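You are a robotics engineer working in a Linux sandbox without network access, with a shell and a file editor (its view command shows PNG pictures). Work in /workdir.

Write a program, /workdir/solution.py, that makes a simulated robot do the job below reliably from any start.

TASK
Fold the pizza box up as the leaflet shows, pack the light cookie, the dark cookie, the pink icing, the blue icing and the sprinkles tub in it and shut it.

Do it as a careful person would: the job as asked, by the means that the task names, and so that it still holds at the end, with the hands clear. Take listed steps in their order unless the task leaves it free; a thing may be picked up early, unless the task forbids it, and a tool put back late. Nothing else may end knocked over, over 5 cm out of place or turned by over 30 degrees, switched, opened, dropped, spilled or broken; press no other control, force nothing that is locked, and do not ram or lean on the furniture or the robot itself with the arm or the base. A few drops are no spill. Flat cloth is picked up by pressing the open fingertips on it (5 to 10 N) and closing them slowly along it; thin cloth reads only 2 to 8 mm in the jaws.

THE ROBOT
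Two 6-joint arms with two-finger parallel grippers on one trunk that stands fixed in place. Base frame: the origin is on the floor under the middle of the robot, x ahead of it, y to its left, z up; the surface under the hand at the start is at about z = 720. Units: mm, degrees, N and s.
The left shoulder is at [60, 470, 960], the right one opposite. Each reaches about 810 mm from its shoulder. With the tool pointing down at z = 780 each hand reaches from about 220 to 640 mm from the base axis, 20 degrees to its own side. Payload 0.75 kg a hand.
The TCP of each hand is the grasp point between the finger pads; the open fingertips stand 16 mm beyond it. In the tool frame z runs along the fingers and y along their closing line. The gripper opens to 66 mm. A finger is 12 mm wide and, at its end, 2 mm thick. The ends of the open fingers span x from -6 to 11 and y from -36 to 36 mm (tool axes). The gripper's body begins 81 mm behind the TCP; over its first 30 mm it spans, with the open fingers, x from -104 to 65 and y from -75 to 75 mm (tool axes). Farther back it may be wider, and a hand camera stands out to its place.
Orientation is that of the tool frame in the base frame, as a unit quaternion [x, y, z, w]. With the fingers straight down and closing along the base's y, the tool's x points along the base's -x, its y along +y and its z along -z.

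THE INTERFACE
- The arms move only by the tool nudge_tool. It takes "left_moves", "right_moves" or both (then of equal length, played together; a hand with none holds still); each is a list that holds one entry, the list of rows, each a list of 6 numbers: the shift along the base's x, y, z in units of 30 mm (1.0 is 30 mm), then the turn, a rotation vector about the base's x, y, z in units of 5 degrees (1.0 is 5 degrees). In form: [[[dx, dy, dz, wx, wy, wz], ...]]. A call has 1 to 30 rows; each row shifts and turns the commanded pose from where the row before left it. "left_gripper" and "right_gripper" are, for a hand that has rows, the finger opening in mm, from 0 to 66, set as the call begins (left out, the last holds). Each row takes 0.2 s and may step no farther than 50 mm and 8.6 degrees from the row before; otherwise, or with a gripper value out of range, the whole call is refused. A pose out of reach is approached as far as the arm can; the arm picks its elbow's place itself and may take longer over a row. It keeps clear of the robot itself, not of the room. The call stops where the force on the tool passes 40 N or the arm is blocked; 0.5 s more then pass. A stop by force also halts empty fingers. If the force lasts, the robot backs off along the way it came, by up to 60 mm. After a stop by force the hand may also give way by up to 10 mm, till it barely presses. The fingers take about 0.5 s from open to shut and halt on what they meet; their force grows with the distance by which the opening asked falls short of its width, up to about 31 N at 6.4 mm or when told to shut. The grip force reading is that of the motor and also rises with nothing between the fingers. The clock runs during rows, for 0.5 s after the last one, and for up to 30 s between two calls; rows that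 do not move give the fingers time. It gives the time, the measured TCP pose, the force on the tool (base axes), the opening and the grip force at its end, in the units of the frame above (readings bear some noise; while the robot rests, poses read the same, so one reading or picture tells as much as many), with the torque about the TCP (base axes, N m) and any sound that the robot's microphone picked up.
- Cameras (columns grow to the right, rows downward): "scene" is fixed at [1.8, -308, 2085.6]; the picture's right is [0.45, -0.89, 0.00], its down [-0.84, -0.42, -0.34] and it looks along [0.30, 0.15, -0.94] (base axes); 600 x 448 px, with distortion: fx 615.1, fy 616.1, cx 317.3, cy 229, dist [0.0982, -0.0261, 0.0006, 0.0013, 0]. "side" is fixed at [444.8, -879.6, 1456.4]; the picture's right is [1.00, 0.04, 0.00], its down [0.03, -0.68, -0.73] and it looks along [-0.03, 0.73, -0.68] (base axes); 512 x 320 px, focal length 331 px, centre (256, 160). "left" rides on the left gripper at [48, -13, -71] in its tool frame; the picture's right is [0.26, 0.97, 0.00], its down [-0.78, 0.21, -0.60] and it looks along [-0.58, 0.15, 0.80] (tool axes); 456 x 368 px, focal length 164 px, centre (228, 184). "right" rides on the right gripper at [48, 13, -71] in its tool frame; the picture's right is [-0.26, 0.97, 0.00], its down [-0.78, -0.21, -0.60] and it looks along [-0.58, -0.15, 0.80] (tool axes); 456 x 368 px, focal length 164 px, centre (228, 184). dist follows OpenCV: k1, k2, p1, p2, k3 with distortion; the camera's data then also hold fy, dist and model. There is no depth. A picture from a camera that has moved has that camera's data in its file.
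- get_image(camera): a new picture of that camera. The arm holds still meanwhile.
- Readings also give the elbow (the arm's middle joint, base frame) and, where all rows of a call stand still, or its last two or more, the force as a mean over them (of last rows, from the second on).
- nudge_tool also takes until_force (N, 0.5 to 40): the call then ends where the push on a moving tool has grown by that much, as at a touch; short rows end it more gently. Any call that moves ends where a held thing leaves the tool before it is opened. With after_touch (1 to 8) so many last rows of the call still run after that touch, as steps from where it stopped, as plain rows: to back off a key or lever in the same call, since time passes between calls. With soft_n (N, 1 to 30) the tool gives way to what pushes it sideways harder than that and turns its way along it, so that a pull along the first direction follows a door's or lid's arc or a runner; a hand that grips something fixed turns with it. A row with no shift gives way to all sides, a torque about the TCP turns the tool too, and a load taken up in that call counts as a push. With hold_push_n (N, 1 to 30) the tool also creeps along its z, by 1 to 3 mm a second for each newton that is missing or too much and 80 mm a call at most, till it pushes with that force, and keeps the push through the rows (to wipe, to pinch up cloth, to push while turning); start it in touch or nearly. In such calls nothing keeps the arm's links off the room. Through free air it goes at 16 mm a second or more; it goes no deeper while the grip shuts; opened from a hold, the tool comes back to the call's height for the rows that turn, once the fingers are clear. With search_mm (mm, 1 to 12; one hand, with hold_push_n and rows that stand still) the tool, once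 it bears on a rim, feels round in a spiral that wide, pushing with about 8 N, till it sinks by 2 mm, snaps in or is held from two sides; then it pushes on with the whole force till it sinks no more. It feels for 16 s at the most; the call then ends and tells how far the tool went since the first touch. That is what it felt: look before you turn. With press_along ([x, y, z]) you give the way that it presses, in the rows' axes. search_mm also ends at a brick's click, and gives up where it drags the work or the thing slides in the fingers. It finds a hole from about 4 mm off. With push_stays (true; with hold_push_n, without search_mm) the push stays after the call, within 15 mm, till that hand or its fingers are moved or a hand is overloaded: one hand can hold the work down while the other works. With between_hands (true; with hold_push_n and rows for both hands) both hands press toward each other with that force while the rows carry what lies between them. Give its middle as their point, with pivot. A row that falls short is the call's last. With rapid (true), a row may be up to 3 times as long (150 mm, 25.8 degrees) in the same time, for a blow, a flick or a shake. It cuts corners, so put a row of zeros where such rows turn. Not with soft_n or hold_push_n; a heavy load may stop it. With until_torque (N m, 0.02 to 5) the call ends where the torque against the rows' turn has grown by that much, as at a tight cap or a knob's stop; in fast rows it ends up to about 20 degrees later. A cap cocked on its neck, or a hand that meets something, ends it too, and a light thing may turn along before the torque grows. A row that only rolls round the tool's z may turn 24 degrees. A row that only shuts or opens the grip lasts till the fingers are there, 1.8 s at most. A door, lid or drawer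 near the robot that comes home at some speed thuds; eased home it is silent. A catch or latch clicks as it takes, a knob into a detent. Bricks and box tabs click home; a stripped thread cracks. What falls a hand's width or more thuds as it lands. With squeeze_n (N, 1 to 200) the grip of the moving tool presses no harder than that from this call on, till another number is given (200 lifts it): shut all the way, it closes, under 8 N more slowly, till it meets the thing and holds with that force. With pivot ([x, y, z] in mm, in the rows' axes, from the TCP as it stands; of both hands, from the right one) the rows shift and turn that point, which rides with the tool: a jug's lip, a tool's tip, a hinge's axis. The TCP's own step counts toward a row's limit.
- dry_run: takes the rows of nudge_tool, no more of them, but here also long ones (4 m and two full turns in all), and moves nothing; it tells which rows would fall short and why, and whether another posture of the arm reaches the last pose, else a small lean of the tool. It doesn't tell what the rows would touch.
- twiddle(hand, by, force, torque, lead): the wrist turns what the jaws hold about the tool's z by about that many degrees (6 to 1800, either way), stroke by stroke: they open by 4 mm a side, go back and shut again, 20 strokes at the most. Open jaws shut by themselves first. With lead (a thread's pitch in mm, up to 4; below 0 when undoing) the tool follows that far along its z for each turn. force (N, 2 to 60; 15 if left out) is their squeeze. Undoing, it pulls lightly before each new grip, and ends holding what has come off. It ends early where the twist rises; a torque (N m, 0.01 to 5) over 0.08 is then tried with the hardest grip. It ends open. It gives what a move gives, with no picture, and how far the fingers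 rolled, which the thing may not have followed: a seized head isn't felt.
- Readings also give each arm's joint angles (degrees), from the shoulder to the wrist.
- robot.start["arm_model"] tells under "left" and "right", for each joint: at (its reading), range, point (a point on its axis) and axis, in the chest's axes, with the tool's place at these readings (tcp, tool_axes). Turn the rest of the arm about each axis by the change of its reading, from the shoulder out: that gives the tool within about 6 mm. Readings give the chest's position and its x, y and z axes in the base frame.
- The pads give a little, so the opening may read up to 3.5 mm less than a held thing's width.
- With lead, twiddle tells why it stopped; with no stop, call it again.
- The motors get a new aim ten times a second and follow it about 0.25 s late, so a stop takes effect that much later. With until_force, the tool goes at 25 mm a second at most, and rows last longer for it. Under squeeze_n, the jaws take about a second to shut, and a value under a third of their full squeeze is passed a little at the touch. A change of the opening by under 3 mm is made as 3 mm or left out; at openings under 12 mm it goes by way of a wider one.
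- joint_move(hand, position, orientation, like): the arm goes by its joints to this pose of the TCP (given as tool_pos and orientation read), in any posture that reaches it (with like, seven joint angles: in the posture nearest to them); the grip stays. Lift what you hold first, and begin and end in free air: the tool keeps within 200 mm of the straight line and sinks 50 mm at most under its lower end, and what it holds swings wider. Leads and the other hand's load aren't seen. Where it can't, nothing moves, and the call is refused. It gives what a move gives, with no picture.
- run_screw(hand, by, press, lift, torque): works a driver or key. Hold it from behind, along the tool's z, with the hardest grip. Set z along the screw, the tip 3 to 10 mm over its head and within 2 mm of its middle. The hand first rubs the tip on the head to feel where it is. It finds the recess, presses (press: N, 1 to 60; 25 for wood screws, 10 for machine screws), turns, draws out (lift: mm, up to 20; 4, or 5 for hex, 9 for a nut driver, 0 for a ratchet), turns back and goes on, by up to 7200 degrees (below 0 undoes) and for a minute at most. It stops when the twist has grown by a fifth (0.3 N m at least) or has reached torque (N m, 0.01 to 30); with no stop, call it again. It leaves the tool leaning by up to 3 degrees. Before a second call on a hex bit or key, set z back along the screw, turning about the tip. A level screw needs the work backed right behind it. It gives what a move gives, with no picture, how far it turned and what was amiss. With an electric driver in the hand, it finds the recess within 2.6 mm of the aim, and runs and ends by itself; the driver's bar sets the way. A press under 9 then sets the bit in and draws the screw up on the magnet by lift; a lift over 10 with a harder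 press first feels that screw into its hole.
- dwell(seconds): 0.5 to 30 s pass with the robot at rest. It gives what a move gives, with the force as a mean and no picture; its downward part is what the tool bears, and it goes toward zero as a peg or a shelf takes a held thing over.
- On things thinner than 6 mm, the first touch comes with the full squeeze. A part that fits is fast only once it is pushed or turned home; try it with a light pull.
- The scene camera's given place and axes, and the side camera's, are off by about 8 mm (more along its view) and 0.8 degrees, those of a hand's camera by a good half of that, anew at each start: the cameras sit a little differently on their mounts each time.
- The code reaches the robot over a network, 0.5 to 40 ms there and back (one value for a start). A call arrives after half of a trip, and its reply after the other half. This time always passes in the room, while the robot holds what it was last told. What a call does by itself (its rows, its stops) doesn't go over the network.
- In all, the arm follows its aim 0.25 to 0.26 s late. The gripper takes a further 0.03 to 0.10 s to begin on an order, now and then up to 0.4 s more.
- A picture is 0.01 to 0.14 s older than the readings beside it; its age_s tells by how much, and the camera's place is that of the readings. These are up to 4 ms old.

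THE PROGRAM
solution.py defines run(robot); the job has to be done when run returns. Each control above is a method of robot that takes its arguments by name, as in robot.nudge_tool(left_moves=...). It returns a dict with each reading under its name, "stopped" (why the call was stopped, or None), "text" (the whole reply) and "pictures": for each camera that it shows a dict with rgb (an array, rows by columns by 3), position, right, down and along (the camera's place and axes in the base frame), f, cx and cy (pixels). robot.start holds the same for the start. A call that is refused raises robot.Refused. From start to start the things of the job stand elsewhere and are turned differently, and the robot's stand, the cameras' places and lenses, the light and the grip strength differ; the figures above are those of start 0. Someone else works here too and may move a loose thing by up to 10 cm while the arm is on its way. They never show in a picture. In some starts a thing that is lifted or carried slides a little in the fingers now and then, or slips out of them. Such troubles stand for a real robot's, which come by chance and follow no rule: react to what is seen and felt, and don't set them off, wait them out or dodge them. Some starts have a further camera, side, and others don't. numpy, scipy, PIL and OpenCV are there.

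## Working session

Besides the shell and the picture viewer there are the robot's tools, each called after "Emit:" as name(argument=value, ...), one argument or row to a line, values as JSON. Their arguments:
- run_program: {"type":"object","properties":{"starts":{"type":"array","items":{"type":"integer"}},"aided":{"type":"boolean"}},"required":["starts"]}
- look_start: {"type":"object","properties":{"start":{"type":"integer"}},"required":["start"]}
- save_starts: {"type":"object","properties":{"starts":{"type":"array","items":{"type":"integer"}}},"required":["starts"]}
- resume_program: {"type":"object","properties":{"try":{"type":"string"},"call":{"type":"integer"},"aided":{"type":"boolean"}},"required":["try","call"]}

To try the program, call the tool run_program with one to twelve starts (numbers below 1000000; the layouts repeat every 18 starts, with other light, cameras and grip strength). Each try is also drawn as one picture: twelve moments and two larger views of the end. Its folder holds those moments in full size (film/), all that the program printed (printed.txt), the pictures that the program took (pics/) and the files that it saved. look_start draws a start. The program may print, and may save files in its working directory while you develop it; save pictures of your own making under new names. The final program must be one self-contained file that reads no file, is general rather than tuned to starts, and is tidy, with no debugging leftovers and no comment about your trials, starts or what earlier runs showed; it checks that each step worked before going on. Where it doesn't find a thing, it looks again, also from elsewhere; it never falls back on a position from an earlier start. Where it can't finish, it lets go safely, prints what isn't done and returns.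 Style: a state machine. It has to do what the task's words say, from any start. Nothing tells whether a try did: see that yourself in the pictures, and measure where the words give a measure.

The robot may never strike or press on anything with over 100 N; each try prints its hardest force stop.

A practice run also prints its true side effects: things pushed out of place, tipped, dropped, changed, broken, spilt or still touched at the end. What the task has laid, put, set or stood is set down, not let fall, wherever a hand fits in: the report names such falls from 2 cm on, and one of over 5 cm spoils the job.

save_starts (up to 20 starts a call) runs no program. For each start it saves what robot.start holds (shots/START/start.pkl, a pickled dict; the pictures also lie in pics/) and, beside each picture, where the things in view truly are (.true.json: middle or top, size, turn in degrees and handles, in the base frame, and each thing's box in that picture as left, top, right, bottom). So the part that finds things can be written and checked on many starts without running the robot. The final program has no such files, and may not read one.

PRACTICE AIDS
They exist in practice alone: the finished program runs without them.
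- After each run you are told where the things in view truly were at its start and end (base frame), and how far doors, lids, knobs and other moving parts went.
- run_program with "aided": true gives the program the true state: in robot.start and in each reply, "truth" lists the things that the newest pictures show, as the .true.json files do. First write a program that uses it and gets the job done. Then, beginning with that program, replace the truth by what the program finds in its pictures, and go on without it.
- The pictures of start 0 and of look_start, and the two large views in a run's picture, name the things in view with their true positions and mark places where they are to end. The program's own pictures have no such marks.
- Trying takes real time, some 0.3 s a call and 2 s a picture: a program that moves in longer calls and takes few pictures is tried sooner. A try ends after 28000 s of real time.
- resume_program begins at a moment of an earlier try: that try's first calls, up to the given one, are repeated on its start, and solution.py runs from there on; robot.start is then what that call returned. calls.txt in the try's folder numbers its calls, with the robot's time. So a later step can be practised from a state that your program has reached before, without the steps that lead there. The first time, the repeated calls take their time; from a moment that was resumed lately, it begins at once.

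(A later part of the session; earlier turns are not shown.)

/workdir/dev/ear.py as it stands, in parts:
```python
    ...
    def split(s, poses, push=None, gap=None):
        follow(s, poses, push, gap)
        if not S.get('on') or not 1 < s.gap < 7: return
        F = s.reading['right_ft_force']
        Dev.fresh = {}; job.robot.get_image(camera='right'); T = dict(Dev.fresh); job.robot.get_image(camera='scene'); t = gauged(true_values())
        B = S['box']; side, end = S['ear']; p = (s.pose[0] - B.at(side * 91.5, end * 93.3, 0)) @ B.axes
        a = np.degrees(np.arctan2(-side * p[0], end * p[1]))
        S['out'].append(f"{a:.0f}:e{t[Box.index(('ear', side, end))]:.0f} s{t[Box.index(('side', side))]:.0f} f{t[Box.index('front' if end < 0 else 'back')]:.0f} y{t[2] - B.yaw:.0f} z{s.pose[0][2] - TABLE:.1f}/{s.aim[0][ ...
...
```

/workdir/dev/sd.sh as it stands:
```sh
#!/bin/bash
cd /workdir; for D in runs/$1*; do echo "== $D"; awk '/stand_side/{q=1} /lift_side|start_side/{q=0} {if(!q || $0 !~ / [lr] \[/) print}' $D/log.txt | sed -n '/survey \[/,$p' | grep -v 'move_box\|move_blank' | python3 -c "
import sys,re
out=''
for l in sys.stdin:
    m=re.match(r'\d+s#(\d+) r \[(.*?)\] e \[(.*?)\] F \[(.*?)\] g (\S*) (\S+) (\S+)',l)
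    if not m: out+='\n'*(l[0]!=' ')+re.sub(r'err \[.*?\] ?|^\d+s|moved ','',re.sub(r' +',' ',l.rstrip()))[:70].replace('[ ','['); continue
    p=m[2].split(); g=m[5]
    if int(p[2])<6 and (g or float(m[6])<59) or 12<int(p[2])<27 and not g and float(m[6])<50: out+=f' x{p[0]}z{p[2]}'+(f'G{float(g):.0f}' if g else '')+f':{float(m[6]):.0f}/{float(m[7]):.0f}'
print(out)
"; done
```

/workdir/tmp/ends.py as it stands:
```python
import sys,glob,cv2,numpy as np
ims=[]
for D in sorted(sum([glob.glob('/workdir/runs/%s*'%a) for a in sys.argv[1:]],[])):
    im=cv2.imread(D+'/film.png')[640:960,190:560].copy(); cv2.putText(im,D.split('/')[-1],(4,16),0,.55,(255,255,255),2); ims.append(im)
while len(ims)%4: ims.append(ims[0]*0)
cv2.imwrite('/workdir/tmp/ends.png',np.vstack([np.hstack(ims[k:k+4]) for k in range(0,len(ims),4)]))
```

Emit:
run_program(
  starts=[126,137,138,139,140,141,143,144,146,149,152,160],
  aided=true,
)

```text
start 126: the program ran to its end; ended at 1539 s after 913 calls; force stops 0; side effects: none; picture: runs/101_start126/film.png
truly, at the start (base frame, mm): pizza box middle [364.0, -161.0, 721.0], turned 161.0 degrees; light cookie middle [333.0, 193.0, 732.0], turned -90.0 degrees; pizza box inside top [363.0, -163.0, 723.0], turned 161.0 degrees; dark cookie middle [345.0, 117.0, 732.0], turned -70.0 degrees; pink icing middle [420.0, 193.0, 735.0], turned -90.0 degrees; blue icing middle [430.0, 117.0, 735.0], turned -90.0 degrees; sprinkles tub middle [503.0, 155.0, 735.0], turned -90.0 degrees; pizza box right side middle [255.0, -124.0, 721.0], turned to 0.0 degrees (shut 90.0, open 0.0); pizza box front wall middle [403.0, -47.0, 721.0], turned to -0.0 degrees (shut 90.0, open 0.0); pizza box right front ear middle [294.0,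 -8.0, 721.0], turned to -0.0 degrees (shut 90.0, open 0.0); pizza box wall top middle [412.0, -21.0, 721.0], turned to -0.0 degrees (shut 90.0, open 0.0); pizza box inner wall middle [420.0, 4.0, 721.0], turned to 0.0 degrees (shut 90.0, open 0.0); pizza box left side middle [474.0, -199.0, 721.0], turned to 0.0 degrees (shut 90.0, open 0.0); pizza box back wall middle [325.0, -276.0, 721.0], turned to -0.0 degrees (shut 90.0, open 0.0); pizza box right back ear middle [216.0, -238.0, 721.0], turned to 0.0 degrees (shut 90.0, open 0.0); pizza box left front ear middle [513.0, -83.0, 721.0], turned to -0.0 degrees (shut 90.0, open 0.0)
truly, at the end (base frame, mm): pizza box middle [371.0, -148.0, 721.0], turned -178.0 degrees; light cookie middle [335.0, -190.0, 731.0], turned -58.0 degrees; pizza box inside top [372.0, -150.0, 723.0], turned -178.0 degrees; dark cookie middle [333.0, -113.0, 731.0], turned 18.0 degrees; pink icing middle [422.0, -207.0, 734.0], turned -166.0 degrees; blue icing middle [405.0, -155.0, 734.0], turned -30.0 degrees; sprinkles tub middle [417.0, -105.0, 734.0], turned -119.0 degrees; teal party tray middle [417.0, 152.0, 725.0], turned -90.0 degrees; pizza box wall top middle [367.0, -55.0, 770.0], turned to 83.9 degrees (shut 90.0, open 0.0)
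truly, parts that move: pizza box right side turns from 90 (shut) to 0 (open) degrees: 0 at the start, 0 to 141.7 on the way, 90.5 at the end; pizza box front wall turns from 90 (shut) to 0 (open) degrees: -0 at the start, -4.1 to 90.7 on the way, 89.4 at the end; pizza box right front ear turns from 90 (shut) to 0 (open) degrees: -0 at the start, -15.6 to 152.5 on the way, 89.6 at the end; pizza box wall top turns from 90 (shut) to 0 (open) degrees: -0 at the start, -0 to 98 on the way, 83.9 at the end; pizza box inner wall turns from 90 (shut) to 0 (open) degrees: 0 at the start, 0 to 108.1 on the way, 95.2 at the end; pizza box left side turns from 90 (shut) to 0 (open) degrees: 0 at the start, 0 to 145 on the way, 89.8 at the end; pizza box back wall turns from 90 (shut) to 0 (open) degrees: -0 at the start, -2.2 to 90.5 on the way, 87.5 at the end; pizza box right back ear turns from 90 (shut) to 0 (open) degrees: 0 at the start, -15.6 to 151 on the way, 89.5 at the end

start 137: the program ran to its end; ended at 1503 s after 841 calls; force stops 0; side effects: none; picture: runs/101_start137/film.png
truly, at the start (base frame, mm): pizza box middle [306.0, -295.0, 721.0], turned 175.0 degrees; light cookie middle [283.0, 93.0, 732.0], turned -90.0 degrees; pizza box inside top [306.0, -297.0, 723.0], turned 175.0 degrees; dark cookie middle [295.0, 17.0, 732.0], turned -70.0 degrees; pink icing middle [370.0, 93.0, 735.0], turned -90.0 degrees; blue icing middle [380.0, 17.0, 735.0], turned -90.0 degrees; sprinkles tub middle [453.0, 55.0, 735.0], turned -90.0 degrees; pizza box left side middle [422.0, -306.0, 721.0], turned to 0.0 degrees (shut 90.0, open 0.0); pizza box left back ear middle [411.0, -425.0, 721.0], turned to 0.0 degrees (shut 90.0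, open 0.0); pizza box left front ear middle [432.0, -184.0, 721.0], turned to -0.0 degrees (shut 90.0, open 0.0); pizza box back wall middle [296.0, -416.0, 721.0], turned to -0.0 degrees (shut 90.0, open 0.0); pizza box front wall middle [317.0, -175.0, 721.0], turned to -0.0 degrees (shut 90.0, open 0.0); teal party tray middle [365.0, 55.0, 725.0], turned -90.0 degrees; pizza box left lid wing middle [390.0, -543.0, 721.0], turned to 0.0 degrees (shut 90.0, open 0.0); pizza box wall top middle [320.0, -148.0, 721.0], turned to -0.0 degrees (shut 90.0, open 0.0); pizza box inner wall middle [322.0, -121.0, 721.0], turned to 0.0 degrees (shut 90.0, open 0.0)
truly, at the end (base frame, mm): pizza box middle [374.0, -155.0, 721.0], turned -177.0 degrees; light cookie middle [337.0, -190.0, 731.0], turned -92.0 degrees; pizza box inside top [374.0, -156.0, 723.0], turned -177.0 degrees; dark cookie middle [338.0, -119.0, 731.0], turned -13.0 degrees; pink icing middle [421.0, -197.0, 734.0], turned -60.0 degrees; blue icing middle [403.0, -153.0, 734.0], turned -45.0 degrees; sprinkles tub middle [419.0, -98.0, 734.0], turned -62.0 degrees; lighting board middle [535.0, 565.0, 767.0], turned -180.0 degrees; teal party tray middle [368.0, 59.0, 725.0], turned -90.0 degrees
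truly, parts that move: pizza box left side turns from 90 (shut) to 0 (open) degrees: 0 at the start, 0 to 144.5 on the way, 89.4 at the end; pizza box left back ear turns from 90 (shut) to 0 (open) degrees: 0 at the start, -19.3 to 150 on the way, 89.6 at the end; pizza box left front ear turns from 90 (shut) to 0 (open) degrees: -0 at the start, -18.9 to 150.2 on the way, 89.6 at the end; pizza box back wall turns from 90 (shut) to 0 (open) degrees: -0 at the start, -2.3 to 90.5 on the way, 89.9 at the end; pizza box front wall turns from 90 (shut) to 0 (open) degrees: -0 at the start, -3.5 to 90.7 on the way, 89.4 at the end; pizza box left lid wing turns from 90 (shut) to 0 (open) degrees: 0 at the start, 0 to 150.1 on the way, 89.5 at the end; pizza box wall top turns from 90 (shut) to 0 (open) degrees: -0 at the start, -0 to 97.8 on the way, 85.2 at the end; pizza box inner wall turns from 90 (shut) to 0 (open) degrees: 0 at the start, 0 to 107.6 on the way, 93.9 at the end

start 138: the program ran to its end; ended at 1498 s after 895 calls; force stops 0; side effects: none; picture: runs/101_start138/film.png
truly, at the start (base frame, mm): pizza box middle [442.0, -243.0, 721.0], turned 148.0 degrees; light cookie middle [392.0, 157.0, 732.0], turned -100.0 degrees; pizza box inside top [441.0, -245.0, 723.0], turned 148.0 degrees; dark cookie middle [390.0, 80.0, 732.0], turned -80.0 degrees; pink icing middle [478.0, 141.0, 735.0], turned -100.0 degrees; blue icing middle [474.0, 65.0, 735.0], turned -100.0 degrees; sprinkles tub middle [553.0, 89.0, 735.0], turned -100.0 degrees; teal party tray middle [466.0, 105.0, 725.0], turned -100.0 degrees; pizza box back wall middle [378.0, -346.0, 721.0], turned to -0.0 degrees (shut 90.0, open 0.0); pizza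 box right side middle [344.0, -182.0, 721.0], turned to 0.0 degrees (shut 90.0, open 0.0); pizza box right front ear middle [409.0, -78.0, 721.0], turned to -0.0 degrees (shut 90.0, open 0.0); pizza box left side middle [540.0, -305.0, 721.0], turned to 0.0 degrees (shut 90.0, open 0.0); pizza box right back ear middle [280.0, -284.0, 721.0], turned to 0.0 degrees (shut 90.0, open 0.0); pizza box front wall middle [506.0, -141.0, 721.0], turned to -0.0 degrees (shut 90.0, open 0.0); pizza box left back ear middle [476.0, -407.0, 721.0], turned to 0.0 degrees (shut 90.0, open 0.0); pizza box wall top middle [521.0, -118.0, 721.0], turned to -0.0 degrees (shut 90.0, open 0.0)
truly, at the end (base frame, mm): pizza box middle [366.0, -154.0, 721.0], turned -176.0 degrees; light cookie middle [333.0, -198.0, 731.0], turned 77.0 degrees; pizza box inside top [366.0, -156.0, 723.0], turned -176.0 degrees; dark cookie middle [327.0, -117.0, 731.0], turned -34.0 degrees; pink icing middle [415.0, -203.0, 734.0], turned -155.0 degrees; blue icing middle [397.0, -153.0, 734.0], turned -69.0 degrees; sprinkles tub middle [409.0, -99.0, 734.0], turned -145.0 degrees; teal party tray middle [469.0, 105.0, 725.0], turned -101.0 degrees; lighting board middle [585.0, 615.0, 767.0], turned -180.0 degrees
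truly, parts that move: pizza box back wall turns from 90 (shut) to 0 (open) degrees: -0 at the start, -2.1 to 90.5 on the way, 89.8 at the end; pizza box right side turns from 90 (shut) to 0 (open) degrees: 0 at the start, 0 to 145.3 on the way, 91.5 at the end; pizza box right front ear turns from 90 (shut) to 0 (open) degrees: -0 at the start, -21 to 152.4 on the way, 89.6 at the end; pizza box left side turns from 90 (shut) to 0 (open) degrees: 0 at the start, 0 to 145.4 on the way, 89.4 at the end; pizza box right back ear turns from 90 (shut) to 0 (open) degrees: 0 at the start, -21.4 to 150.9 on the way, 89.7 at the end; pizza box front wall turns from 90 (shut) to 0 (open) degrees: -0 at the start, -3.1 to 90.6 on the way, 89.5 at the end; pizza box left back ear turns from 90 (shut) to 0 (open) degrees: 0 at the start, -21.7 to 152.2 on the way, 89.6 at the end; pizza box wall top turns from 90 (shut) to 0 (open) degrees: -0 at the start, -0 to 97.9 on the way, 82.1 at the end

start 139: the program ran to its end; ended at 1484 s after 871 calls; force stops 0; side effects: none; picture: runs/101_start139/film.png
truly, at the start (base frame, mm): pizza box middle [358.0, -161.0, 721.0], turned -180.0 degrees; light cookie middle [331.0, 256.0, 732.0], turned -92.0 degrees; pizza box inside top [358.0, -163.0, 723.0], turned -180.0 degrees; dark cookie middle [341.0, 179.0, 732.0], turned -72.0 degrees; pink icing middle [418.0, 253.0, 735.0], turned -92.0 degrees; blue icing middle [426.0, 176.0, 735.0], turned -92.0 degrees; sprinkles tub middle [500.0, 212.0, 735.0], turned -92.0 degrees; teal party tray middle [412.0, 215.0, 725.0], turned -92.0 degrees; pizza box front wall middle [358.0, -40.0, 721.0], turned to -0.0 degrees (shut 90.0, open 0.0);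 pizza box wall top middle [358.0, -13.0, 721.0], turned to -0.0 degrees (shut 90.0, open 0.0); pizza box right front ear middle [242.0, -39.0, 721.0], turned to -0.0 degrees (shut 90.0, open 0.0); pizza box right side middle [243.0, -162.0, 721.0], turned to 0.0 degrees (shut 90.0, open 0.0); pizza box inner wall middle [358.0, 14.0, 721.0], turned to 0.0 degrees (shut 90.0, open 0.0); pizza box left front ear middle [473.0, -38.0, 721.0], turned to -0.0 degrees (shut 90.0, open 0.0); pizza box left side middle [474.0, -161.0, 721.0], turned to 0.0 degrees (shut 90.0, open 0.0); pizza box back wall middle [359.0, -282.0, 721.0], turned to -0.0 degrees (shut 90.0, open 0.0)
truly, at the end (base frame, mm): pizza box middle [372.0, -152.0, 721.0], turned -178.0 degrees; light cookie middle [340.0, -194.0, 731.0], turned -173.0 degrees; pizza box inside top [373.0, -153.0, 723.0], turned -178.0 degrees; dark cookie middle [333.0, -121.0, 731.0], turned 16.0 degrees; pink icing middle [422.0, -203.0, 734.0], turned 177.0 degrees; blue icing middle [402.0, -155.0, 734.0], turned -138.0 degrees; sprinkles tub middle [422.0, -109.0, 734.0], turned -153.0 degrees; teal party tray middle [416.0, 214.0, 725.0], turned -92.0 degrees
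truly, parts that move: pizza box front wall turns from 90 (shut) to 0 (open) degrees: -0 at the start, -2.9 to 90.7 on the way, 89.5 at the end; pizza box wall top turns from 90 (shut) to 0 (open) degrees: -0 at the start, -0 to 97.7 on the way, 82.2 at the end; pizza box right front ear turns from 90 (shut) to 0 (open) degrees: -0 at the start, -18.8 to 152.1 on the way, 89.6 at the end; pizza box right side turns from 90 (shut) to 0 (open) degrees: 0 at the start, 0 to 144.5 on the way, 89.9 at the end; pizza box inner wall turns from 90 (shut) to 0 (open) degrees: 0 at the start, 0 to 106.1 on the way, 96.9 at the end; pizza box left front ear turns from 90 (shut) to 0 (open) degrees: -0 at the start, -22.1 to 148.5 on the way, 89.6 at the end; pizza box left side turns from 90 (shut) to 0 (open) degrees: 0 at the start, 0 to 145.7 on the way, 89.6 at the end; pizza box back wall turns from 90 (shut) to 0 (open) degrees: -0 at the start, -2.3 to 90.5 on the way, 87.5 at the end

start 140: the program ran to its end; ended at 1448 s after 900 calls; force stops 0; side effects: none; picture: runs/101_start140/film.png
truly, at the start (base frame, mm): pizza box middle [443.0, -316.0, 721.0], turned -171.0 degrees; light cookie middle [367.0, 118.0, 732.0], turned -105.0 degrees; pizza box inside top [443.0, -317.0, 723.0], turned -171.0 degrees; dark cookie middle [360.0, 41.0, 732.0], turned -85.0 degrees; pink icing middle [452.0, 95.0, 735.0], turned -105.0 degrees; blue icing middle [442.0, 19.0, 735.0], turned -105.0 degrees; sprinkles tub middle [522.0, 38.0, 735.0], turned -105.0 degrees; pizza box front wall middle [424.0, -196.0, 721.0], turned to -0.0 degrees (shut 90.0, open 0.0); pizza box right front ear middle [310.0, -213.0, 721.0], turned to -0.0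 degrees (shut 90.0, open 0.0); pizza box wall top middle [420.0, -169.0, 721.0], turned to -0.0 degrees (shut 90.0, open 0.0); pizza box inner wall middle [416.0, -143.0, 721.0], turned to 0.0 degrees (shut 90.0, open 0.0); teal party tray middle [437.0, 60.0, 725.0], turned -105.0 degrees; pizza box right side middle [329.0, -334.0, 721.0], turned to 0.0 degrees (shut 90.0, open 0.0); pizza box left front ear middle [538.0, -177.0, 721.0], turned to -0.0 degrees (shut 90.0, open 0.0); pizza box left side middle [557.0, -298.0, 721.0], turned to 0.0 degrees (shut 90.0, open 0.0); pizza box right back ear middle [348.0, -452.0, 721.0], turned to 0.0 degrees (shut 90.0, open 0.0)
truly, at the end (base frame, mm): pizza box middle [376.0, -166.0, 721.0], turned -176.0 degrees; light cookie middle [349.0, -209.0, 731.0], turned -162.0 degrees; pizza box inside top [376.0, -168.0, 723.0], turned -176.0 degrees; dark cookie middle [334.0, -132.0, 731.0], turned -23.0 degrees; pink icing middle [432.0, -218.0, 734.0], turned 167.0 degrees; blue icing middle [410.0, -170.0, 734.0], turned 166.0 degrees; sprinkles tub middle [416.0, -106.0, 734.0], turned -59.0 degrees; lighting board middle [585.0, 565.0, 767.0], turned -180.0 degrees; teal party tray middle [441.0, 65.0, 725.0], turned -105.0 degrees
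truly, parts that move: pizza box front wall turns from 90 (shut) to 0 (open) degrees: -0 at the start, -3.8 to 90.6 on the way, 89.4 at the end; pizza box right front ear turns from 90 (shut) to 0 (open) degrees: -0 at the start, -19.5 to 152.7 on the way, 89.6 at the end; pizza box wall top turns from 90 (shut) to 0 (open) degrees: -0 at the start, -0 to 97.8 on the way, 84.1 at the end; pizza box inner wall turns from 90 (shut) to 0 (open) degrees: 0 at the start, 0 to 106 on the way, 95 at the end; pizza box right side turns from 90 (shut) to 0 (open) degrees: 0 at the start, 0 to 144.7 on the way, 91.5 at the end; pizza box left front ear turns from 90 (shut) to 0 (open) degrees: -0 at the start, -20.7 to 152 on the way, 89.6 at the end; pizza box left side turns from 90 (shut) to 0 (open) degrees: 0 at the start, 0 to 145.2 on the way, 89.7 at the end; pizza box right back ear turns from 90 (shut) to 0 (open) degrees: 0 at the start, -19.9 to 150.2 on the way, 89.5 at the end

start 141: the program ran to its end; ended at 1438 s after 873 calls; force stops 0; side effects: none; picture: runs/101_start141/film.png
truly, at the start (base frame, mm): pizza box middle [383.0, -336.0, 721.0], turned 171.0 degrees; light cookie middle [342.0, 52.0, 732.0], turned -100.0 degrees; pizza box inside top [382.0, -337.0, 723.0], turned 171.0 degrees; dark cookie middle [341.0, -25.0, 732.0], turned -80.0 degrees; pink icing middle [427.0, 37.0, 735.0], turned -100.0 degrees; blue icing middle [425.0, -39.0, 735.0], turned -100.0 degrees; sprinkles tub middle [503.0, -14.0, 735.0], turned -100.0 degrees; teal party tray middle [416.0, 1.0, 725.0], turned -100.0 degrees; pizza box left side middle [497.0, -353.0, 721.0], turned to 0.0 degrees (shut 90.0, open 0.0); pizza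 box back wall middle [364.0, -455.0, 721.0], turned to -0.0 degrees (shut 90.0, open 0.0); pizza box left back ear middle [478.0, -472.0, 721.0], turned to 0.0 degrees (shut 90.0, open 0.0); pizza box front wall middle [401.0, -216.0, 721.0], turned to -0.0 degrees (shut 90.0, open 0.0); pizza box left front ear middle [516.0, -233.0, 721.0], turned to -0.0 degrees (shut 90.0, open 0.0); pizza box right side middle [268.0, -318.0, 721.0], turned to 0.0 degrees (shut 90.0, open 0.0); pizza box inner wall middle [410.0, -163.0, 721.0], turned to 0.0 degrees (shut 90.0, open 0.0); pizza box right back ear middle [250.0, -436.0, 721.0], turned to 0.0 degrees (shut 90.0, open 0.0)
truly, at the end (base frame, mm): pizza box middle [371.0, -198.0, 721.0], turned -177.0 degrees; light cookie middle [332.0, -240.0, 731.0], turned -23.0 degrees; pizza box inside top [371.0, -200.0, 723.0], turned -177.0 degrees; dark cookie middle [334.0, -166.0, 731.0], turned -166.0 degrees; pink icing middle [422.0, -249.0, 734.0], turned -70.0 degrees; blue icing middle [405.0, -206.0, 734.0], turned 170.0 degrees; sprinkles tub middle [414.0, -141.0, 734.0], turned -54.0 degrees; lighting board middle [585.0, 515.0, 767.0], turned -180.0 degrees; teal party tray middle [420.0, 5.0, 725.0], turned -99.0 degrees; pizza box back wall middle [376.0, -296.0, 746.0], turned to 87.5 degrees (shut 90.0, open 0.0)
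truly, parts that move: pizza box left side turns from 90 (shut) to 0 (open) degrees: 0 at the start, 0 to 144.4 on the way, 89.6 at the end; pizza box back wall turns from 90 (shut) to 0 (open) degrees: -0 at the start, -2.3 to 90.5 on the way, 87.5 at the end; pizza box left back ear turns from 90 (shut) to 0 (open) degrees: 0 at the start, -18.9 to 149.3 on the way, 89.4 at the end; pizza box front wall turns from 90 (shut) to 0 (open) degrees: -0 at the start, -4.2 to 90.6 on the way, 89.4 at the end; pizza box left front ear turns from 90 (shut) to 0 (open) degrees: -0 at the start, -18.6 to 150.6 on the way, 89.6 at the end; pizza box right side turns from 90 (shut) to 0 (open) degrees: 0 at the start, 0 to 144.4 on the way, 89.7 at the end; pizza box inner wall turns from 90 (shut) to 0 (open) degrees: 0 at the start, 0 to 108.4 on the way, 94 at the end; pizza box right back ear turns from 90 (shut) to 0 (open) degrees: 0 at the start, -19 to 150.4 on the way, 89.4 at the end

start 143: the program ran to its end; ended at 1553 s after 935 calls; force stops 0; side effects: none; picture: runs/101_start143/film.png
truly, at the start (base frame, mm): pizza box middle [302.0, -185.0, 721.0], turned -177.0 degrees; light cookie middle [352.0, 228.0, 732.0], turned -108.0 degrees; pizza box inside top [302.0, -187.0, 723.0], turned -177.0 degrees; dark cookie middle [341.0, 152.0, 732.0], turned -88.0 degrees; pink icing middle [435.0, 202.0, 735.0], turned -108.0 degrees; blue icing middle [422.0, 126.0, 735.0], turned -108.0 degrees; sprinkles tub middle [503.0, 140.0, 735.0], turned -108.0 degrees; teal party tray middle [419.0, 167.0, 725.0], turned -108.0 degrees; pizza box front wall middle [295.0, -65.0, 721.0], turned to -0.0 degrees (shut 90.0, open 0.0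); pizza box wall top middle [294.0, -37.0, 721.0], turned to -0.0 degrees (shut 90.0, open 0.0); pizza box left front ear middle [410.0, -57.0, 721.0], turned to -0.0 degrees (shut 90.0, open 0.0); pizza box left side middle [417.0, -179.0, 721.0], turned to 0.0 degrees (shut 90.0, open 0.0); pizza box inner wall middle [292.0, -10.0, 721.0], turned to 0.0 degrees (shut 90.0, open 0.0); pizza box right front ear middle [180.0, -70.0, 721.0], turned to -0.0 degrees (shut 90.0, open 0.0); pizza box right side middle [186.0, -192.0, 721.0], turned to 0.0 degrees (shut 90.0, open 0.0); pizza box back wall middle [309.0, -306.0, 721.0], turned to -0.0 degrees (shut 90.0, open 0.0)
truly, at the end (base frame, mm): pizza box middle [371.0, -152.0, 721.0], turned -177.0 degrees; light cookie middle [340.0, -193.0, 731.0], turned -155.0 degrees; pizza box inside top [372.0, -153.0, 723.0], turned -177.0 degrees; dark cookie middle [333.0, -124.0, 731.0], turned 178.0 degrees; pink icing middle [423.0, -207.0, 734.0], turned 173.0 degrees; blue icing middle [405.0, -157.0, 734.0], turned -50.0 degrees; sprinkles tub middle [420.0, -111.0, 734.0], turned -141.0 degrees; teal party tray middle [425.0, 162.0, 725.0], turned -108.0 degrees; lighting board middle [535.0, 665.0, 767.0], turned -180.0 degrees
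truly, parts that move: pizza box front wall turns from 90 (shut) to 0 (open) degrees: -0 at the start, -2.7 to 90.6 on the way, 89.4 at the end; pizza box wall top turns from 90 (shut) to 0 (open) degrees: -0 at the start, -0 to 97.6 on the way, 84.3 at the end; pizza box left front ear turns from 90 (shut) to 0 (open) degrees: -0 at the start, -20.9 to 152.7 on the way, 89.6 at the end; pizza box left side turns from 90 (shut) to 0 (open) degrees: 0 at the start, 0 to 145.2 on the way, 89.6 at the end; pizza box inner wall turns from 90 (shut) to 0 (open) degrees: 0 at the start, 0 to 104.9 on the way, 94.8 at the end; pizza box right front ear turns from 90 (shut) to 0 (open) degrees: -0 at the start, -21.6 to 151.8 on the way, 89.6 at the end; pizza box right side turns from 90 (shut) to 0 (open) degrees: 0 at the start, 0 to 145.4 on the way, 89.4 at the end; pizza box back wall turns from 90 (shut) to 0 (open) degrees: -0 at the start, -2.2 to 90.5 on the way, 89.6 at the end

start 144: the program ran to its end; ended at 1487 s after 880 calls; force stops 0; side effects: none; picture: runs/101_start144/film.png
truly, at the start (base frame, mm): pizza box middle [364.0, -161.0, 721.0], turned 161.0 degrees; light cookie middle [333.0, 193.0, 732.0], turned -90.0 degrees; pizza box inside top [364.0, -163.0, 723.0], turned 161.0 degrees; dark cookie middle [345.0, 117.0, 732.0], turned -70.0 degrees; pink icing middle [420.0, 193.0, 735.0], turned -90.0 degrees; blue icing middle [430.0, 117.0, 735.0], turned -90.0 degrees; sprinkles tub middle [503.0, 155.0, 735.0], turned -90.0 degrees; pizza box right side middle [255.0, -124.0, 721.0], turned to 0.0 degrees (shut 90.0, open 0.0); pizza box front wall middle [403.0, -47.0, 721.0], turned to -0.0 degrees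 (shut 90.0, open 0.0); pizza box right front ear middle [294.0, -8.0, 721.0], turned to -0.0 degrees (shut 90.0, open 0.0); pizza box wall top middle [412.0, -21.0, 721.0], turned to -0.0 degrees (shut 90.0, open 0.0); teal party tray middle [415.0, 155.0, 725.0], turned -90.0 degrees; pizza box inner wall middle [420.0, 5.0, 721.0], turned to 0.0 degrees (shut 90.0, open 0.0); pizza box left side middle [474.0, -198.0, 721.0], turned to 0.0 degrees (shut 90.0, open 0.0); pizza box back wall middle [325.0, -276.0, 721.0], turned to -0.0 degrees (shut 90.0, open 0.0); pizza box right back ear middle [216.0, -238.0, 721.0], turned to 0.0 degrees (shut 90.0, open 0.0)
truly, at the end (base frame, mm): pizza box middle [369.0, -152.0, 721.0], turned -178.0 degrees; light cookie middle [334.0, -190.0, 731.0], turned -180.0 degrees; pizza box inside top [369.0, -154.0, 723.0], turned -178.0 degrees; dark cookie middle [333.0, -111.0, 731.0], turned 16.0 degrees; pink icing middle [419.0, -205.0, 734.0], turned -168.0 degrees; blue icing middle [402.0, -147.0, 734.0], turned -136.0 degrees; sprinkles tub middle [420.0, -108.0, 734.0], turned -121.0 degrees; teal party tray middle [418.0, 153.0, 725.0], turned -90.0 degrees
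truly, parts that move: pizza box right side turns from 90 (shut) to 0 (open) degrees: 0 at the start, 0 to 145.7 on the way, 89.7 at the end; pizza box front wall turns from 90 (shut) to 0 (open) degrees: -0 at the start, -3.6 to 90.6 on the way, 89.4 at the end; pizza box right front ear turns from 90 (shut) to 0 (open) degrees: -0 at the start, -22.2 to 152.1 on the way, 89.6 at the end; pizza box wall top turns from 90 (shut) to 0 (open) degrees: -0 at the start, -0 to 97.6 on the way, 83 at the end; pizza box inner wall turns from 90 (shut) to 0 (open) degrees: 0 at the start, 0 to 108.6 on the way, 96.1 at the end; pizza box left side turns from 90 (shut) to 0 (open) degrees: 0 at the start, 0 to 144.7 on the way, 89.6 at the end; pizza box back wall turns from 90 (shut) to 0 (open) degrees: -0 at the start, -2.3 to 90.5 on the way, 87.5 at the end; pizza box right back ear turns from 90 (shut) to 0 (open) degrees: 0 at the start, -22.7 to 150.5 on the way, 89.4 at the end

start 146: the program ran to its end; ended at 1463 s after 883 calls; force stops 0; side effects: none; picture: runs/101_start146/film.png
truly, at the start (base frame, mm): pizza box middle [408.0, -250.0, 721.0], turned 148.0 degrees; light cookie middle [328.0, 92.0, 732.0], turned -86.0 degrees; pizza box inside top [407.0, -251.0, 723.0], turned 148.0 degrees; dark cookie middle [345.0, 17.0, 732.0], turned -66.0 degrees; pink icing middle [415.0, 98.0, 735.0], turned -86.0 degrees; blue icing middle [430.0, 22.0, 735.0], turned -86.0 degrees; sprinkles tub middle [500.0, 65.0, 735.0], turned -86.0 degrees; teal party tray middle [412.0, 59.0, 725.0], turned -86.0 degrees; pizza box right side middle [310.0, -189.0, 721.0], turned to 0.0 degrees (shut 90.0, open 0.0); pizza box right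 front ear middle [374.0, -85.0, 721.0], turned to -0.0 degrees (shut 90.0, open 0.0); pizza box front wall middle [472.0, -147.0, 721.0], turned to -0.0 degrees (shut 90.0, open 0.0); pizza box wall top middle [486.0, -124.0, 721.0], turned to -0.0 degrees (shut 90.0, open 0.0); pizza box right back ear middle [246.0, -291.0, 721.0], turned to 0.0 degrees (shut 90.0, open 0.0); pizza box inner wall middle [500.0, -101.0, 721.0], turned to 0.0 degrees (shut 90.0, open 0.0); pizza box back wall middle [344.0, -352.0, 721.0], turned to -0.0 degrees (shut 90.0, open 0.0); pizza box left side middle [506.0, -311.0, 721.0], turned to 0.0 degrees (shut 90.0, open 0.0)
truly, at the end (base frame, mm): pizza box middle [379.0, -154.0, 721.0], turned -177.0 degrees; light cookie middle [347.0, -193.0, 731.0], turned -42.0 degrees; pizza box inside top [379.0, -155.0, 723.0], turned -177.0 degrees; dark cookie middle [341.0, -118.0, 731.0], turned -5.0 degrees; pink icing middle [429.0, -203.0, 734.0], turned -176.0 degrees; blue icing middle [412.0, -161.0, 734.0], turned -171.0 degrees; sprinkles tub middle [425.0, -109.0, 734.0], turned 157.0 degrees; teal party tray middle [416.0, 66.0, 725.0], turned -86.0 degrees; lighting board middle [585.0, 565.0, 767.0], turned -180.0 degrees
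truly, parts that move: pizza box right side turns from 90 (shut) to 0 (open) degrees: 0 at the start, 0 to 145.7 on the way, 89.8 at the end; pizza box right front ear turns from 90 (shut) to 0 (open) degrees: -0 at the start, -22.1 to 152.5 on the way, 89.6 at the end; pizza box front wall turns from 90 (shut) to 0 (open) degrees: -0 at the start, -4 to 90.6 on the way, 89.5 at the end; pizza box wall top turns from 90 (shut) to 0 (open) degrees: -0 at the start, -0 to 97.8 on the way, 82 at the end; pizza box right back ear turns from 90 (shut) to 0 (open) degrees: 0 at the start, -22.5 to 149.8 on the way, 89.6 at the end; pizza box inner wall turns from 90 (shut) to 0 (open) degrees: 0 at the start, 0 to 104.5 on the way, 97 at the end; pizza box back wall turns from 90 (shut) to 0 (open) degrees: -0 at the start, -2.4 to 90.5 on the way, 89.6 at the end; pizza box left side turns from 90 (shut) to 0 (open) degrees: 0 at the start, 0 to 143.8 on the way, 89.4 at the end

start 149: the program ran to its end; ended at 1599 s after 1008 calls; force stops 0; side effects: none; picture: runs/101_start149/film.png
truly, at the start (base frame, mm): pizza box middle [317.0, -240.0, 721.0], turned -147.0 degrees; light cookie middle [415.0, 145.0, 732.0], turned -109.0 degrees; pizza box inside top [318.0, -241.0, 723.0], turned -147.0 degrees; dark cookie middle [402.0, 69.0, 732.0], turned -89.0 degrees; pink icing middle [497.0, 118.0, 735.0], turned -109.0 degrees; blue icing middle [483.0, 42.0, 735.0], turned -109.0 degrees; sprinkles tub middle [564.0, 55.0, 735.0], turned -109.0 degrees; pizza box left back ear middle [479.0, -279.0, 721.0], turned to 0.0 degrees (shut 90.0, open 0.0); pizza box left side middle [414.0, -177.0, 721.0], turned to 0.0 degrees (shut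 90.0, open 0.0); pizza box back wall middle [382.0, -341.0, 721.0], turned to -0.0 degrees (shut 90.0, open 0.0); pizza box left lid wing middle [535.0, -385.0, 721.0], turned to 0.0 degrees (shut 90.0, open 0.0); pizza box lid middle [444.0, -439.0, 721.0], turned to 0.0 degrees (shut 90.0, open 0.0); pizza box left front ear middle [348.0, -74.0, 721.0], turned to -0.0 degrees (shut 90.0, open 0.0); pizza box right back ear middle [284.0, -403.0, 721.0], turned to 0.0 degrees (shut 90.0, open 0.0); pizza box front wall middle [252.0, -138.0, 721.0], turned to -0.0 degrees (shut 90.0, open 0.0); pizza box right side middle [219.0, -302.0, 721.0], turned to 0.0 degrees (shut 90.0, open 0.0)
truly, at the end (base frame, mm): pizza box middle [375.0, -163.0, 721.0], turned -176.0 degrees; light cookie middle [340.0, -207.0, 731.0], turned 70.0 degrees; pizza box inside top [375.0, -165.0, 723.0], turned -176.0 degrees; dark cookie middle [332.0, -125.0, 731.0], turned -27.0 degrees; pink icing middle [426.0, -208.0, 734.0], turned 148.0 degrees; blue icing middle [410.0, -164.0, 734.0], turned 175.0 degrees; sprinkles tub middle [417.0, -109.0, 734.0], turned 160.0 degrees; lighting board middle [535.0, 615.0, 767.0], turned -180.0 degrees; teal party tray middle [489.0, 81.0, 725.0], turned -109.0 degrees
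truly, parts that move: pizza box left back ear turns from 90 (shut) to 0 (open) degrees: 0 at the start, -20.2 to 151.1 on the way, 89.4 at the end; pizza box left side turns from 90 (shut) to 0 (open) degrees: 0 at the start, 0 to 144.8 on the way, 89.8 at the end; pizza box back wall turns from 90 (shut) to 0 (open) degrees: -0 at the start, -2.3 to 90.5 on the way, 87.5 at the end; pizza box left lid wing turns from 90 (shut) to 0 (open) degrees: 0 at the start, 0 to 150.4 on the way, 89.6 at the end; pizza box lid turns from 90 (shut) to 0 (open) degrees: 0 at the start, -2.3 to 94.6 on the way, 94.6 at the end; pizza box left front ear turns from 90 (shut) to 0 (open) degrees: -0 at the start, -19.8 to 152.3 on the way, 89.6 at the end; pizza box right back ear turns from 90 (shut) to 0 (open) degrees: 0 at the start, -19.4 to 151.2 on the way, 89.4 at the end; pizza box front wall turns from 90 (shut) to 0 (open) degrees: -0 at the start, -3.9 to 90.7 on the way, 89.4 at the end

start 152: the program ran to its end; ended at 1494 s after 894 calls; force stops 0; side effects: none; picture: runs/101_start152/film.png
truly, at the start (base frame, mm): pizza box middle [401.0, -181.0, 721.0], turned 153.0 degrees; light cookie middle [287.0, 213.0, 732.0], turned -95.0 degrees; pizza box inside top [401.0, -183.0, 723.0], turned 153.0 degrees; dark cookie middle [292.0, 136.0, 732.0], turned -75.0 degrees; pink icing middle [373.0, 205.0, 735.0], turned -95.0 degrees; blue icing middle [376.0, 128.0, 735.0], turned -95.0 degrees; sprinkles tub middle [452.0, 159.0, 735.0], turned -95.0 degrees; pizza box front wall middle [456.0, -74.0, 721.0], turned to -0.0 degrees (shut 90.0, open 0.0); pizza box wall top middle [469.0, -50.0, 721.0], turned to -0.0 degrees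 (shut 90.0, open 0.0); pizza box right side middle [298.0, -129.0, 721.0], turned to 0.0 degrees (shut 90.0, open 0.0); pizza box right front ear middle [354.0, -20.0, 721.0], turned to -0.0 degrees (shut 90.0, open 0.0); pizza box inner wall middle [481.0, -26.0, 721.0], turned to 0.0 degrees (shut 90.0, open 0.0); pizza box left side middle [504.0, -234.0, 721.0], turned to 0.0 degrees (shut 90.0, open 0.0); pizza box left front ear middle [560.0, -125.0, 721.0], turned to -0.0 degrees (shut 90.0, open 0.0); teal party tray middle [365.0, 167.0, 725.0], turned -95.0 degrees; pizza box back wall middle [347.0, -289.0, 721.0], turned to -0.0 degrees (shut 90.0, open 0.0)
truly, at the end (base frame, mm): pizza box middle [374.0, -157.0, 721.0], turned -178.0 degrees; light cookie middle [341.0, -195.0, 731.0], turned -22.0 degrees; pizza box inside top [374.0, -158.0, 723.0], turned -178.0 degrees; dark cookie middle [338.0, -119.0, 731.0], turned -33.0 degrees; pink icing middle [424.0, -210.0, 734.0], turned -172.0 degrees; blue icing middle [405.0, -160.0, 734.0], turned -142.0 degrees; sprinkles tub middle [423.0, -111.0, 734.0], turned -172.0 degrees; teal party tray middle [368.0, 166.0, 725.0], turned -95.0 degrees; lighting board middle [535.0, 665.0, 767.0], turned -180.0 degrees
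truly, parts that move: pizza box front wall turns from 90 (shut) to 0 (open) degrees: -0 at the start, -3.6 to 90.6 on the way, 89.4 at the end; pizza box wall top turns from 90 (shut) to 0 (open) degrees: -0 at the start, -0 to 97.7 on the way, 82.4 at the end; pizza box right side turns from 90 (shut) to 0 (open) degrees: 0 at the start, 0 to 145.4 on the way, 89.6 at the end; pizza box right front ear turns from 90 (shut) to 0 (open) degrees: -0 at the start, -21.3 to 152.5 on the way, 89.6 at the end; pizza box inner wall turns from 90 (shut) to 0 (open) degrees: 0 at the start, 0 to 108.2 on the way, 96.6 at the end; pizza box left side turns from 90 (shut) to 0 (open) degrees: 0 at the start, 0 to 145.7 on the way, 89.6 at the end; pizza box left front ear turns from 90 (shut) to 0 (open) degrees: -0 at the start, -22.2 to 151.6 on the way, 89.6 at the end; pizza box back wall turns from 90 (shut) to 0 (open) degrees: -0 at the start, -2.2 to 90.5 on the way, 87.5 at the end

start 160: the program ran to its end; ended at 1508 s after 899 calls; force stops 0; side effects: none; picture: runs/101_start160/film.png
truly, at the start (base frame, mm): pizza box middle [308.0, -262.0, 721.0], turned 158.0 degrees; light cookie middle [281.0, 150.0, 732.0], turned -94.0 degrees; pizza box inside top [307.0, -264.0, 723.0], turned 158.0 degrees; dark cookie middle [288.0, 73.0, 732.0], turned -74.0 degrees; pink icing middle [368.0, 144.0, 735.0], turned -94.0 degrees; blue icing middle [372.0, 67.0, 735.0], turned -94.0 degrees; sprinkles tub middle [448.0, 100.0, 735.0], turned -94.0 degrees; pizza box front wall middle [352.0, -150.0, 721.0], turned to -0.0 degrees (shut 90.0, open 0.0); pizza box wall top middle [362.0, -125.0, 721.0], turned to -0.0 degrees (shut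 90.0, open 0.0); pizza box inner wall middle [372.0, -100.0, 721.0], turned to -0.0 degrees (shut 90.0, open 0.0); pizza box left front ear middle [460.0, -191.0, 721.0], turned to -0.0 degrees (shut 90.0, open 0.0); pizza box left side middle [415.0, -305.0, 721.0], turned to 0.0 degrees (shut 90.0, open 0.0); pizza box right front ear middle [245.0, -106.0, 721.0], turned to -0.0 degrees (shut 90.0, open 0.0); pizza box right side middle [200.0, -220.0, 721.0], turned to 0.0 degrees (shut 90.0, open 0.0); teal party tray middle [360.0, 106.0, 725.0], turned -94.0 degrees; pizza box back wall middle [263.0, -375.0, 721.0], turned to -0.0 degrees (shut 90.0, open 0.0)
truly, at the end (base frame, mm): pizza box middle [374.0, -149.0, 721.0], turned -177.0 degrees; light cookie middle [341.0, -188.0, 731.0], turned -85.0 degrees; pizza box inside top [374.0, -151.0, 723.0], turned -177.0 degrees; dark cookie middle [336.0, -113.0, 731.0], turned 2.0 degrees; pink icing middle [426.0, -195.0, 734.0], turned 177.0 degrees; blue icing middle [408.0, -151.0, 734.0], turned 176.0 degrees; sprinkles tub middle [413.0, -97.0, 734.0], turned -63.0 degrees; teal party tray middle [361.0, 108.0, 725.0], turned -94.0 degrees; lighting board middle [535.0, 615.0, 767.0], turned -180.0 degrees
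truly, parts that move: pizza box front wall turns from 90 (shut) to 0 (open) degrees: -0 at the start, -3.9 to 90.6 on the way, 89.4 at the end; pizza box wall top turns from 90 (shut) to 0 (open) degrees: -0 at the start, -0 to 98.3 on the way, 84.7 at the end; pizza box inner wall turns from 90 (shut) to 0 (open) degrees: -0 at the start, -0 to 108.8 on the way, 94.4 at the end; pizza box left front ear turns from 90 (shut) to 0 (open) degrees: -0 at the start, -18.9 to 150.4 on the way, 89.6 at the end; pizza box left side turns from 90 (shut) to 0 (open) degrees: 0 at the start, 0 to 144.5 on the way, 89.4 at the end; pizza box right front ear turns from 90 (shut) to 0 (open) degrees: -0 at the start, -21.4 to 151.5 on the way, 89.6 at the end; pizza box right side turns from 90 (shut) to 0 (open) degrees: 0 at the start, 0 to 145.4 on the way, 90 at the end; pizza box back wall turns from 90 (shut) to 0 (open) degrees: -0 at the start, -2.5 to 90.5 on the way, 89.9 at the end
```

```bash
cd /workdir; cat > dev/sum.sh <<'E'
#!/bin/bash
cd /workdir; for D in runs/$1*; do echo "== $D $(tail -1 $D/log.txt)"; grep -vE '^[0-9]+s#|^   ' $D/log.txt; grep -E 'STOP|thud' $D/log.txt | grep -v 'held thing left' | cut -c1-80; grep -E '^[0-9]+s#[0-9]+ [a-z_]+( |$)' $D/log.txt | grep -vE '^[0-9]+s#[0-9]+ [lr] ' | awk '{print $2}' | sort | uniq -c | awk 'BEGIN{split("end:1 fold_ear:4 fold_flap:1 fold_wing:2 level_ridge:1 lift_side:4 lock_front:1 press_lid:1 raise_front:1 roll_front:1 shut_lid:1 stand_side:2 start_side:2 survey:1 tip_over:2",a," "); for(k in a) n[a[k]]=1} !n[$2":"$1]{printf "%s:%s ",$2,$1} END {print ""}'; done
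E
chmod +x dev/sum.sh; dev/sum.sh 101; python3 tmp/ends.py 101;  dev/sd.sh 101 | awk '/^==/{printf "\n%s:", substr($2,10); next} /_side/{ n=split($0,w," "); printf " |"; for(i=1;i<=n;i++) if (w[i] ~ /^s[NF]=|^\[|\]$/ || (w[i] ~ /^-?[0-9]+$/ && w[i-1] ~ /^\[/)) printf " %s", w[i]}' | cut -c1-260
```

```text
== runs/101_start126 1535s#913 end done cpu 236
move_blank:2 move_box:7 stand_side:4 transfer:6 
== runs/101_start137 1500s#841 end done cpu 297
move_blank:1 move_box:7 stand_side:3 transfer:5 
== runs/101_start138 1494s#895 end done cpu 243
move_blank:1 move_box:6 transfer:8 
== runs/101_start139 1480s#871 end done cpu 251
packing: the pink icing has been moved
move_blank:2 move_box:8 transfer:6 
== runs/101_start140 1443s#899 end done cpu 227
move_blank:3 move_box:9 stand_side:3 start_side:3 transfer:5 
== runs/101_start141 1434s#873 end done cpu 225
lift_side:5 move_blank:1 move_box:6 stand_side:3 transfer:5 
== runs/101_start143 1550s#935 end done cpu 230
move_blank:3 move_box:9 stand_side:4 transfer:6 
== runs/101_start144 1484s#880 end done cpu 235
move_blank:2 move_box:7 stand_side:4 transfer:5 
== runs/101_start146 1458s#883 end done cpu 239
move_blank:2 move_box:7 transfer:6 
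== runs/101_start149 1595s#1008 end done cpu 253
move_blank:5 move_box:11 stand_side:3 transfer:8 
== runs/101_start152 1490s#894 end done cpu 248
flap: the card has been moved
packing: the sprinkles tub has been moved
fold_flap:2 move_blank:2 move_box:7 transfer:6 
== runs/101_start160 1503s#899 end done cpu 238
flap: the card has been moved
fold_flap:2 move_blank:1 move_box:6 stand_side:3 transfer:5 

start126: | [-7 0 0] sN=17(-8) | [0 3 0] sN=33(-1) | [-13 4 0] sN=76(-1) | [1 1 0] sN=84(-1) | [5 1 0] sN=84(-1) | [3 -4 -2] sF=19(-0) | [4 1 0] sN=84(-1) | [5 0 0] sF=35(-0) | [9 -7 2] sF=73(+0) | [4 0 0] sF=86(-0) [3 1 0]
start137: | [-1 2 2] sN=16(-3) | [0 3 0] sN=33(-1) | [-16 6 1] sN=76(-1) | [-8 3 0] | [-1 1 0] sN=86(-0) | [4 -1 -2] sF=19(-1) | [5 0 0] sF=34(-1) | [14 -9 1] sF=78(-1) | [3 1 0] sF=86(-1) [4 2 -1]
start138: | [-2 -1 2] sN=16(-3) | [2 1 0] sN=32(-0) | [-14 5 -1] sN=74(+0) | [0 2 0] sN=86(-0) | [3 -4 -1] sF=20(-0) | [5 -1 1] sF=40(-1) | [11 -10 2] sF=73(-0) | [2 -4 1] sF=86(-0) [3 2 0]
start139: | [-4 5 1] sN=16(-2) | [-3 2 0] sN=33(-1) | [-26 1 1] sN=76(-1) [-6 2 -1] | [-1 3 0] sN=86(+1) | [2 0 -2] sF=19(-3) | [3 0 -1] sF=39(-1) | [10 -6 1] sF=73(-0) | [3 -1 0] sF=87(-1) [2 2 -1]
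start140: | [-1 1 4] | [-4 1 1] sN=16(-2) | [0 4 0] sN=33(-1) | [-23 6 1] sN=75(-0) | [-9 3 0] | [-2 0 -1] sN=86(+1) | [5 0 -1] sF=18(-2) | [4 2 -1] sF=36(-3) | [9 -7 1] sF=72(-1) | [4 -1 0] sF=86(-1) [3 1 -1]
start141: | [-2 2 2] sN=17(-1) | [5 -2 6] | [-1 3 0] sN=32(+0) | [-8 -2 -1] sN=72(+0) | [-3 3 0] sN=86(+1) | [4 -4 -1] sF=19(-2) | [5 1 0] sF=40(-1) | [10 -6 2] sF=74(-0) | [3 -1 0] sF=86(-0) | [5 1 0] sN=86(+1) [3 2 0]
start143: | [-1 3 2] sN=19(-17) | [0 2 0] sN=35(-1) | [-9 1 0] sN=73(-0) | [-6 5 1] | [-2 3 0] sN=86(-1) | [3 -4 -1] sF=19(-1) | [7 2 0] sF=41(+0) | [4 1 0] sN=87(-1) | [13 -7 2] sF=72(+1) | [4 0 0] sF=86(+0) [4 0 0]
start144: | [-7 -2 0] sN=16(-2) | [3 2 0] sN=30(-1) | [-2 2 -2] sN=69(-1) | [-4 2 0] sN=84(-1) | [4 0 0] sN=86(-2) | [3 -3 -1] sF=19(-1) | [7 2 0] sF=41(+0) | [9 -6 2] sF=72(+0) | [4 0 0] sF=86(-0) | [5 0 0] sN=87(-0) [5 1 0]
start146: | [-5 -1 1] sN=16(-4) | [2 1 0] sN=32(-1) | [-12 5 -1] sN=73(-1) | [-1 2 0] sN=87(-0) | [5 -2 -1] sF=19(+0) | [4 0 0] sF=36(+0) | [11 -7 1] sF=73(+0) | [4 0 0] sF=86(-0) [4 3 -1]
start149: | [-4 1 2] sN=15(-2) [-20 5 10] | [0 3 0] sN=29(+0) | [-13 -1 -1] sN=72(+1) | [-3 1 -1] | [-3 2 0] sN=86(+1) | [1 -6 -1] sF=19(-3) | [5 0 0] sF=39(-1) | [8 -9 2] sF=73(-1) | [0 -4 0] sF=86(-1) [3 -1 0]
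start152: | [-5 -2 0] sN=18(-3) | [2 0 1] sN=36(-1) | [-10 1 -1] sN=74(-1) | [-2 1 -1] sN=86(-1) | [2 -3 -1] sF=19(-1) | [5 1 0] sF=36(-1) | [11 -6 2] sF=73(+0) | [5 -1 0] sF=87(-0) [4 3 -1]
start160: | [-7 0 0] sN=16(-3) | [0 2 0] sN=33(-1) | [-10 2 -1] sN=72(-1) | [-3 2 0] sN=86(-1) | [4 -2 -1] sF=19(+0) | [4 -1 0] sN=87(-1) | [7 1 0] sF=39(+0) | [11 -11 1] sF=78(-0) | [2 2 0] sF=86(-0) [4 4 -1]
```

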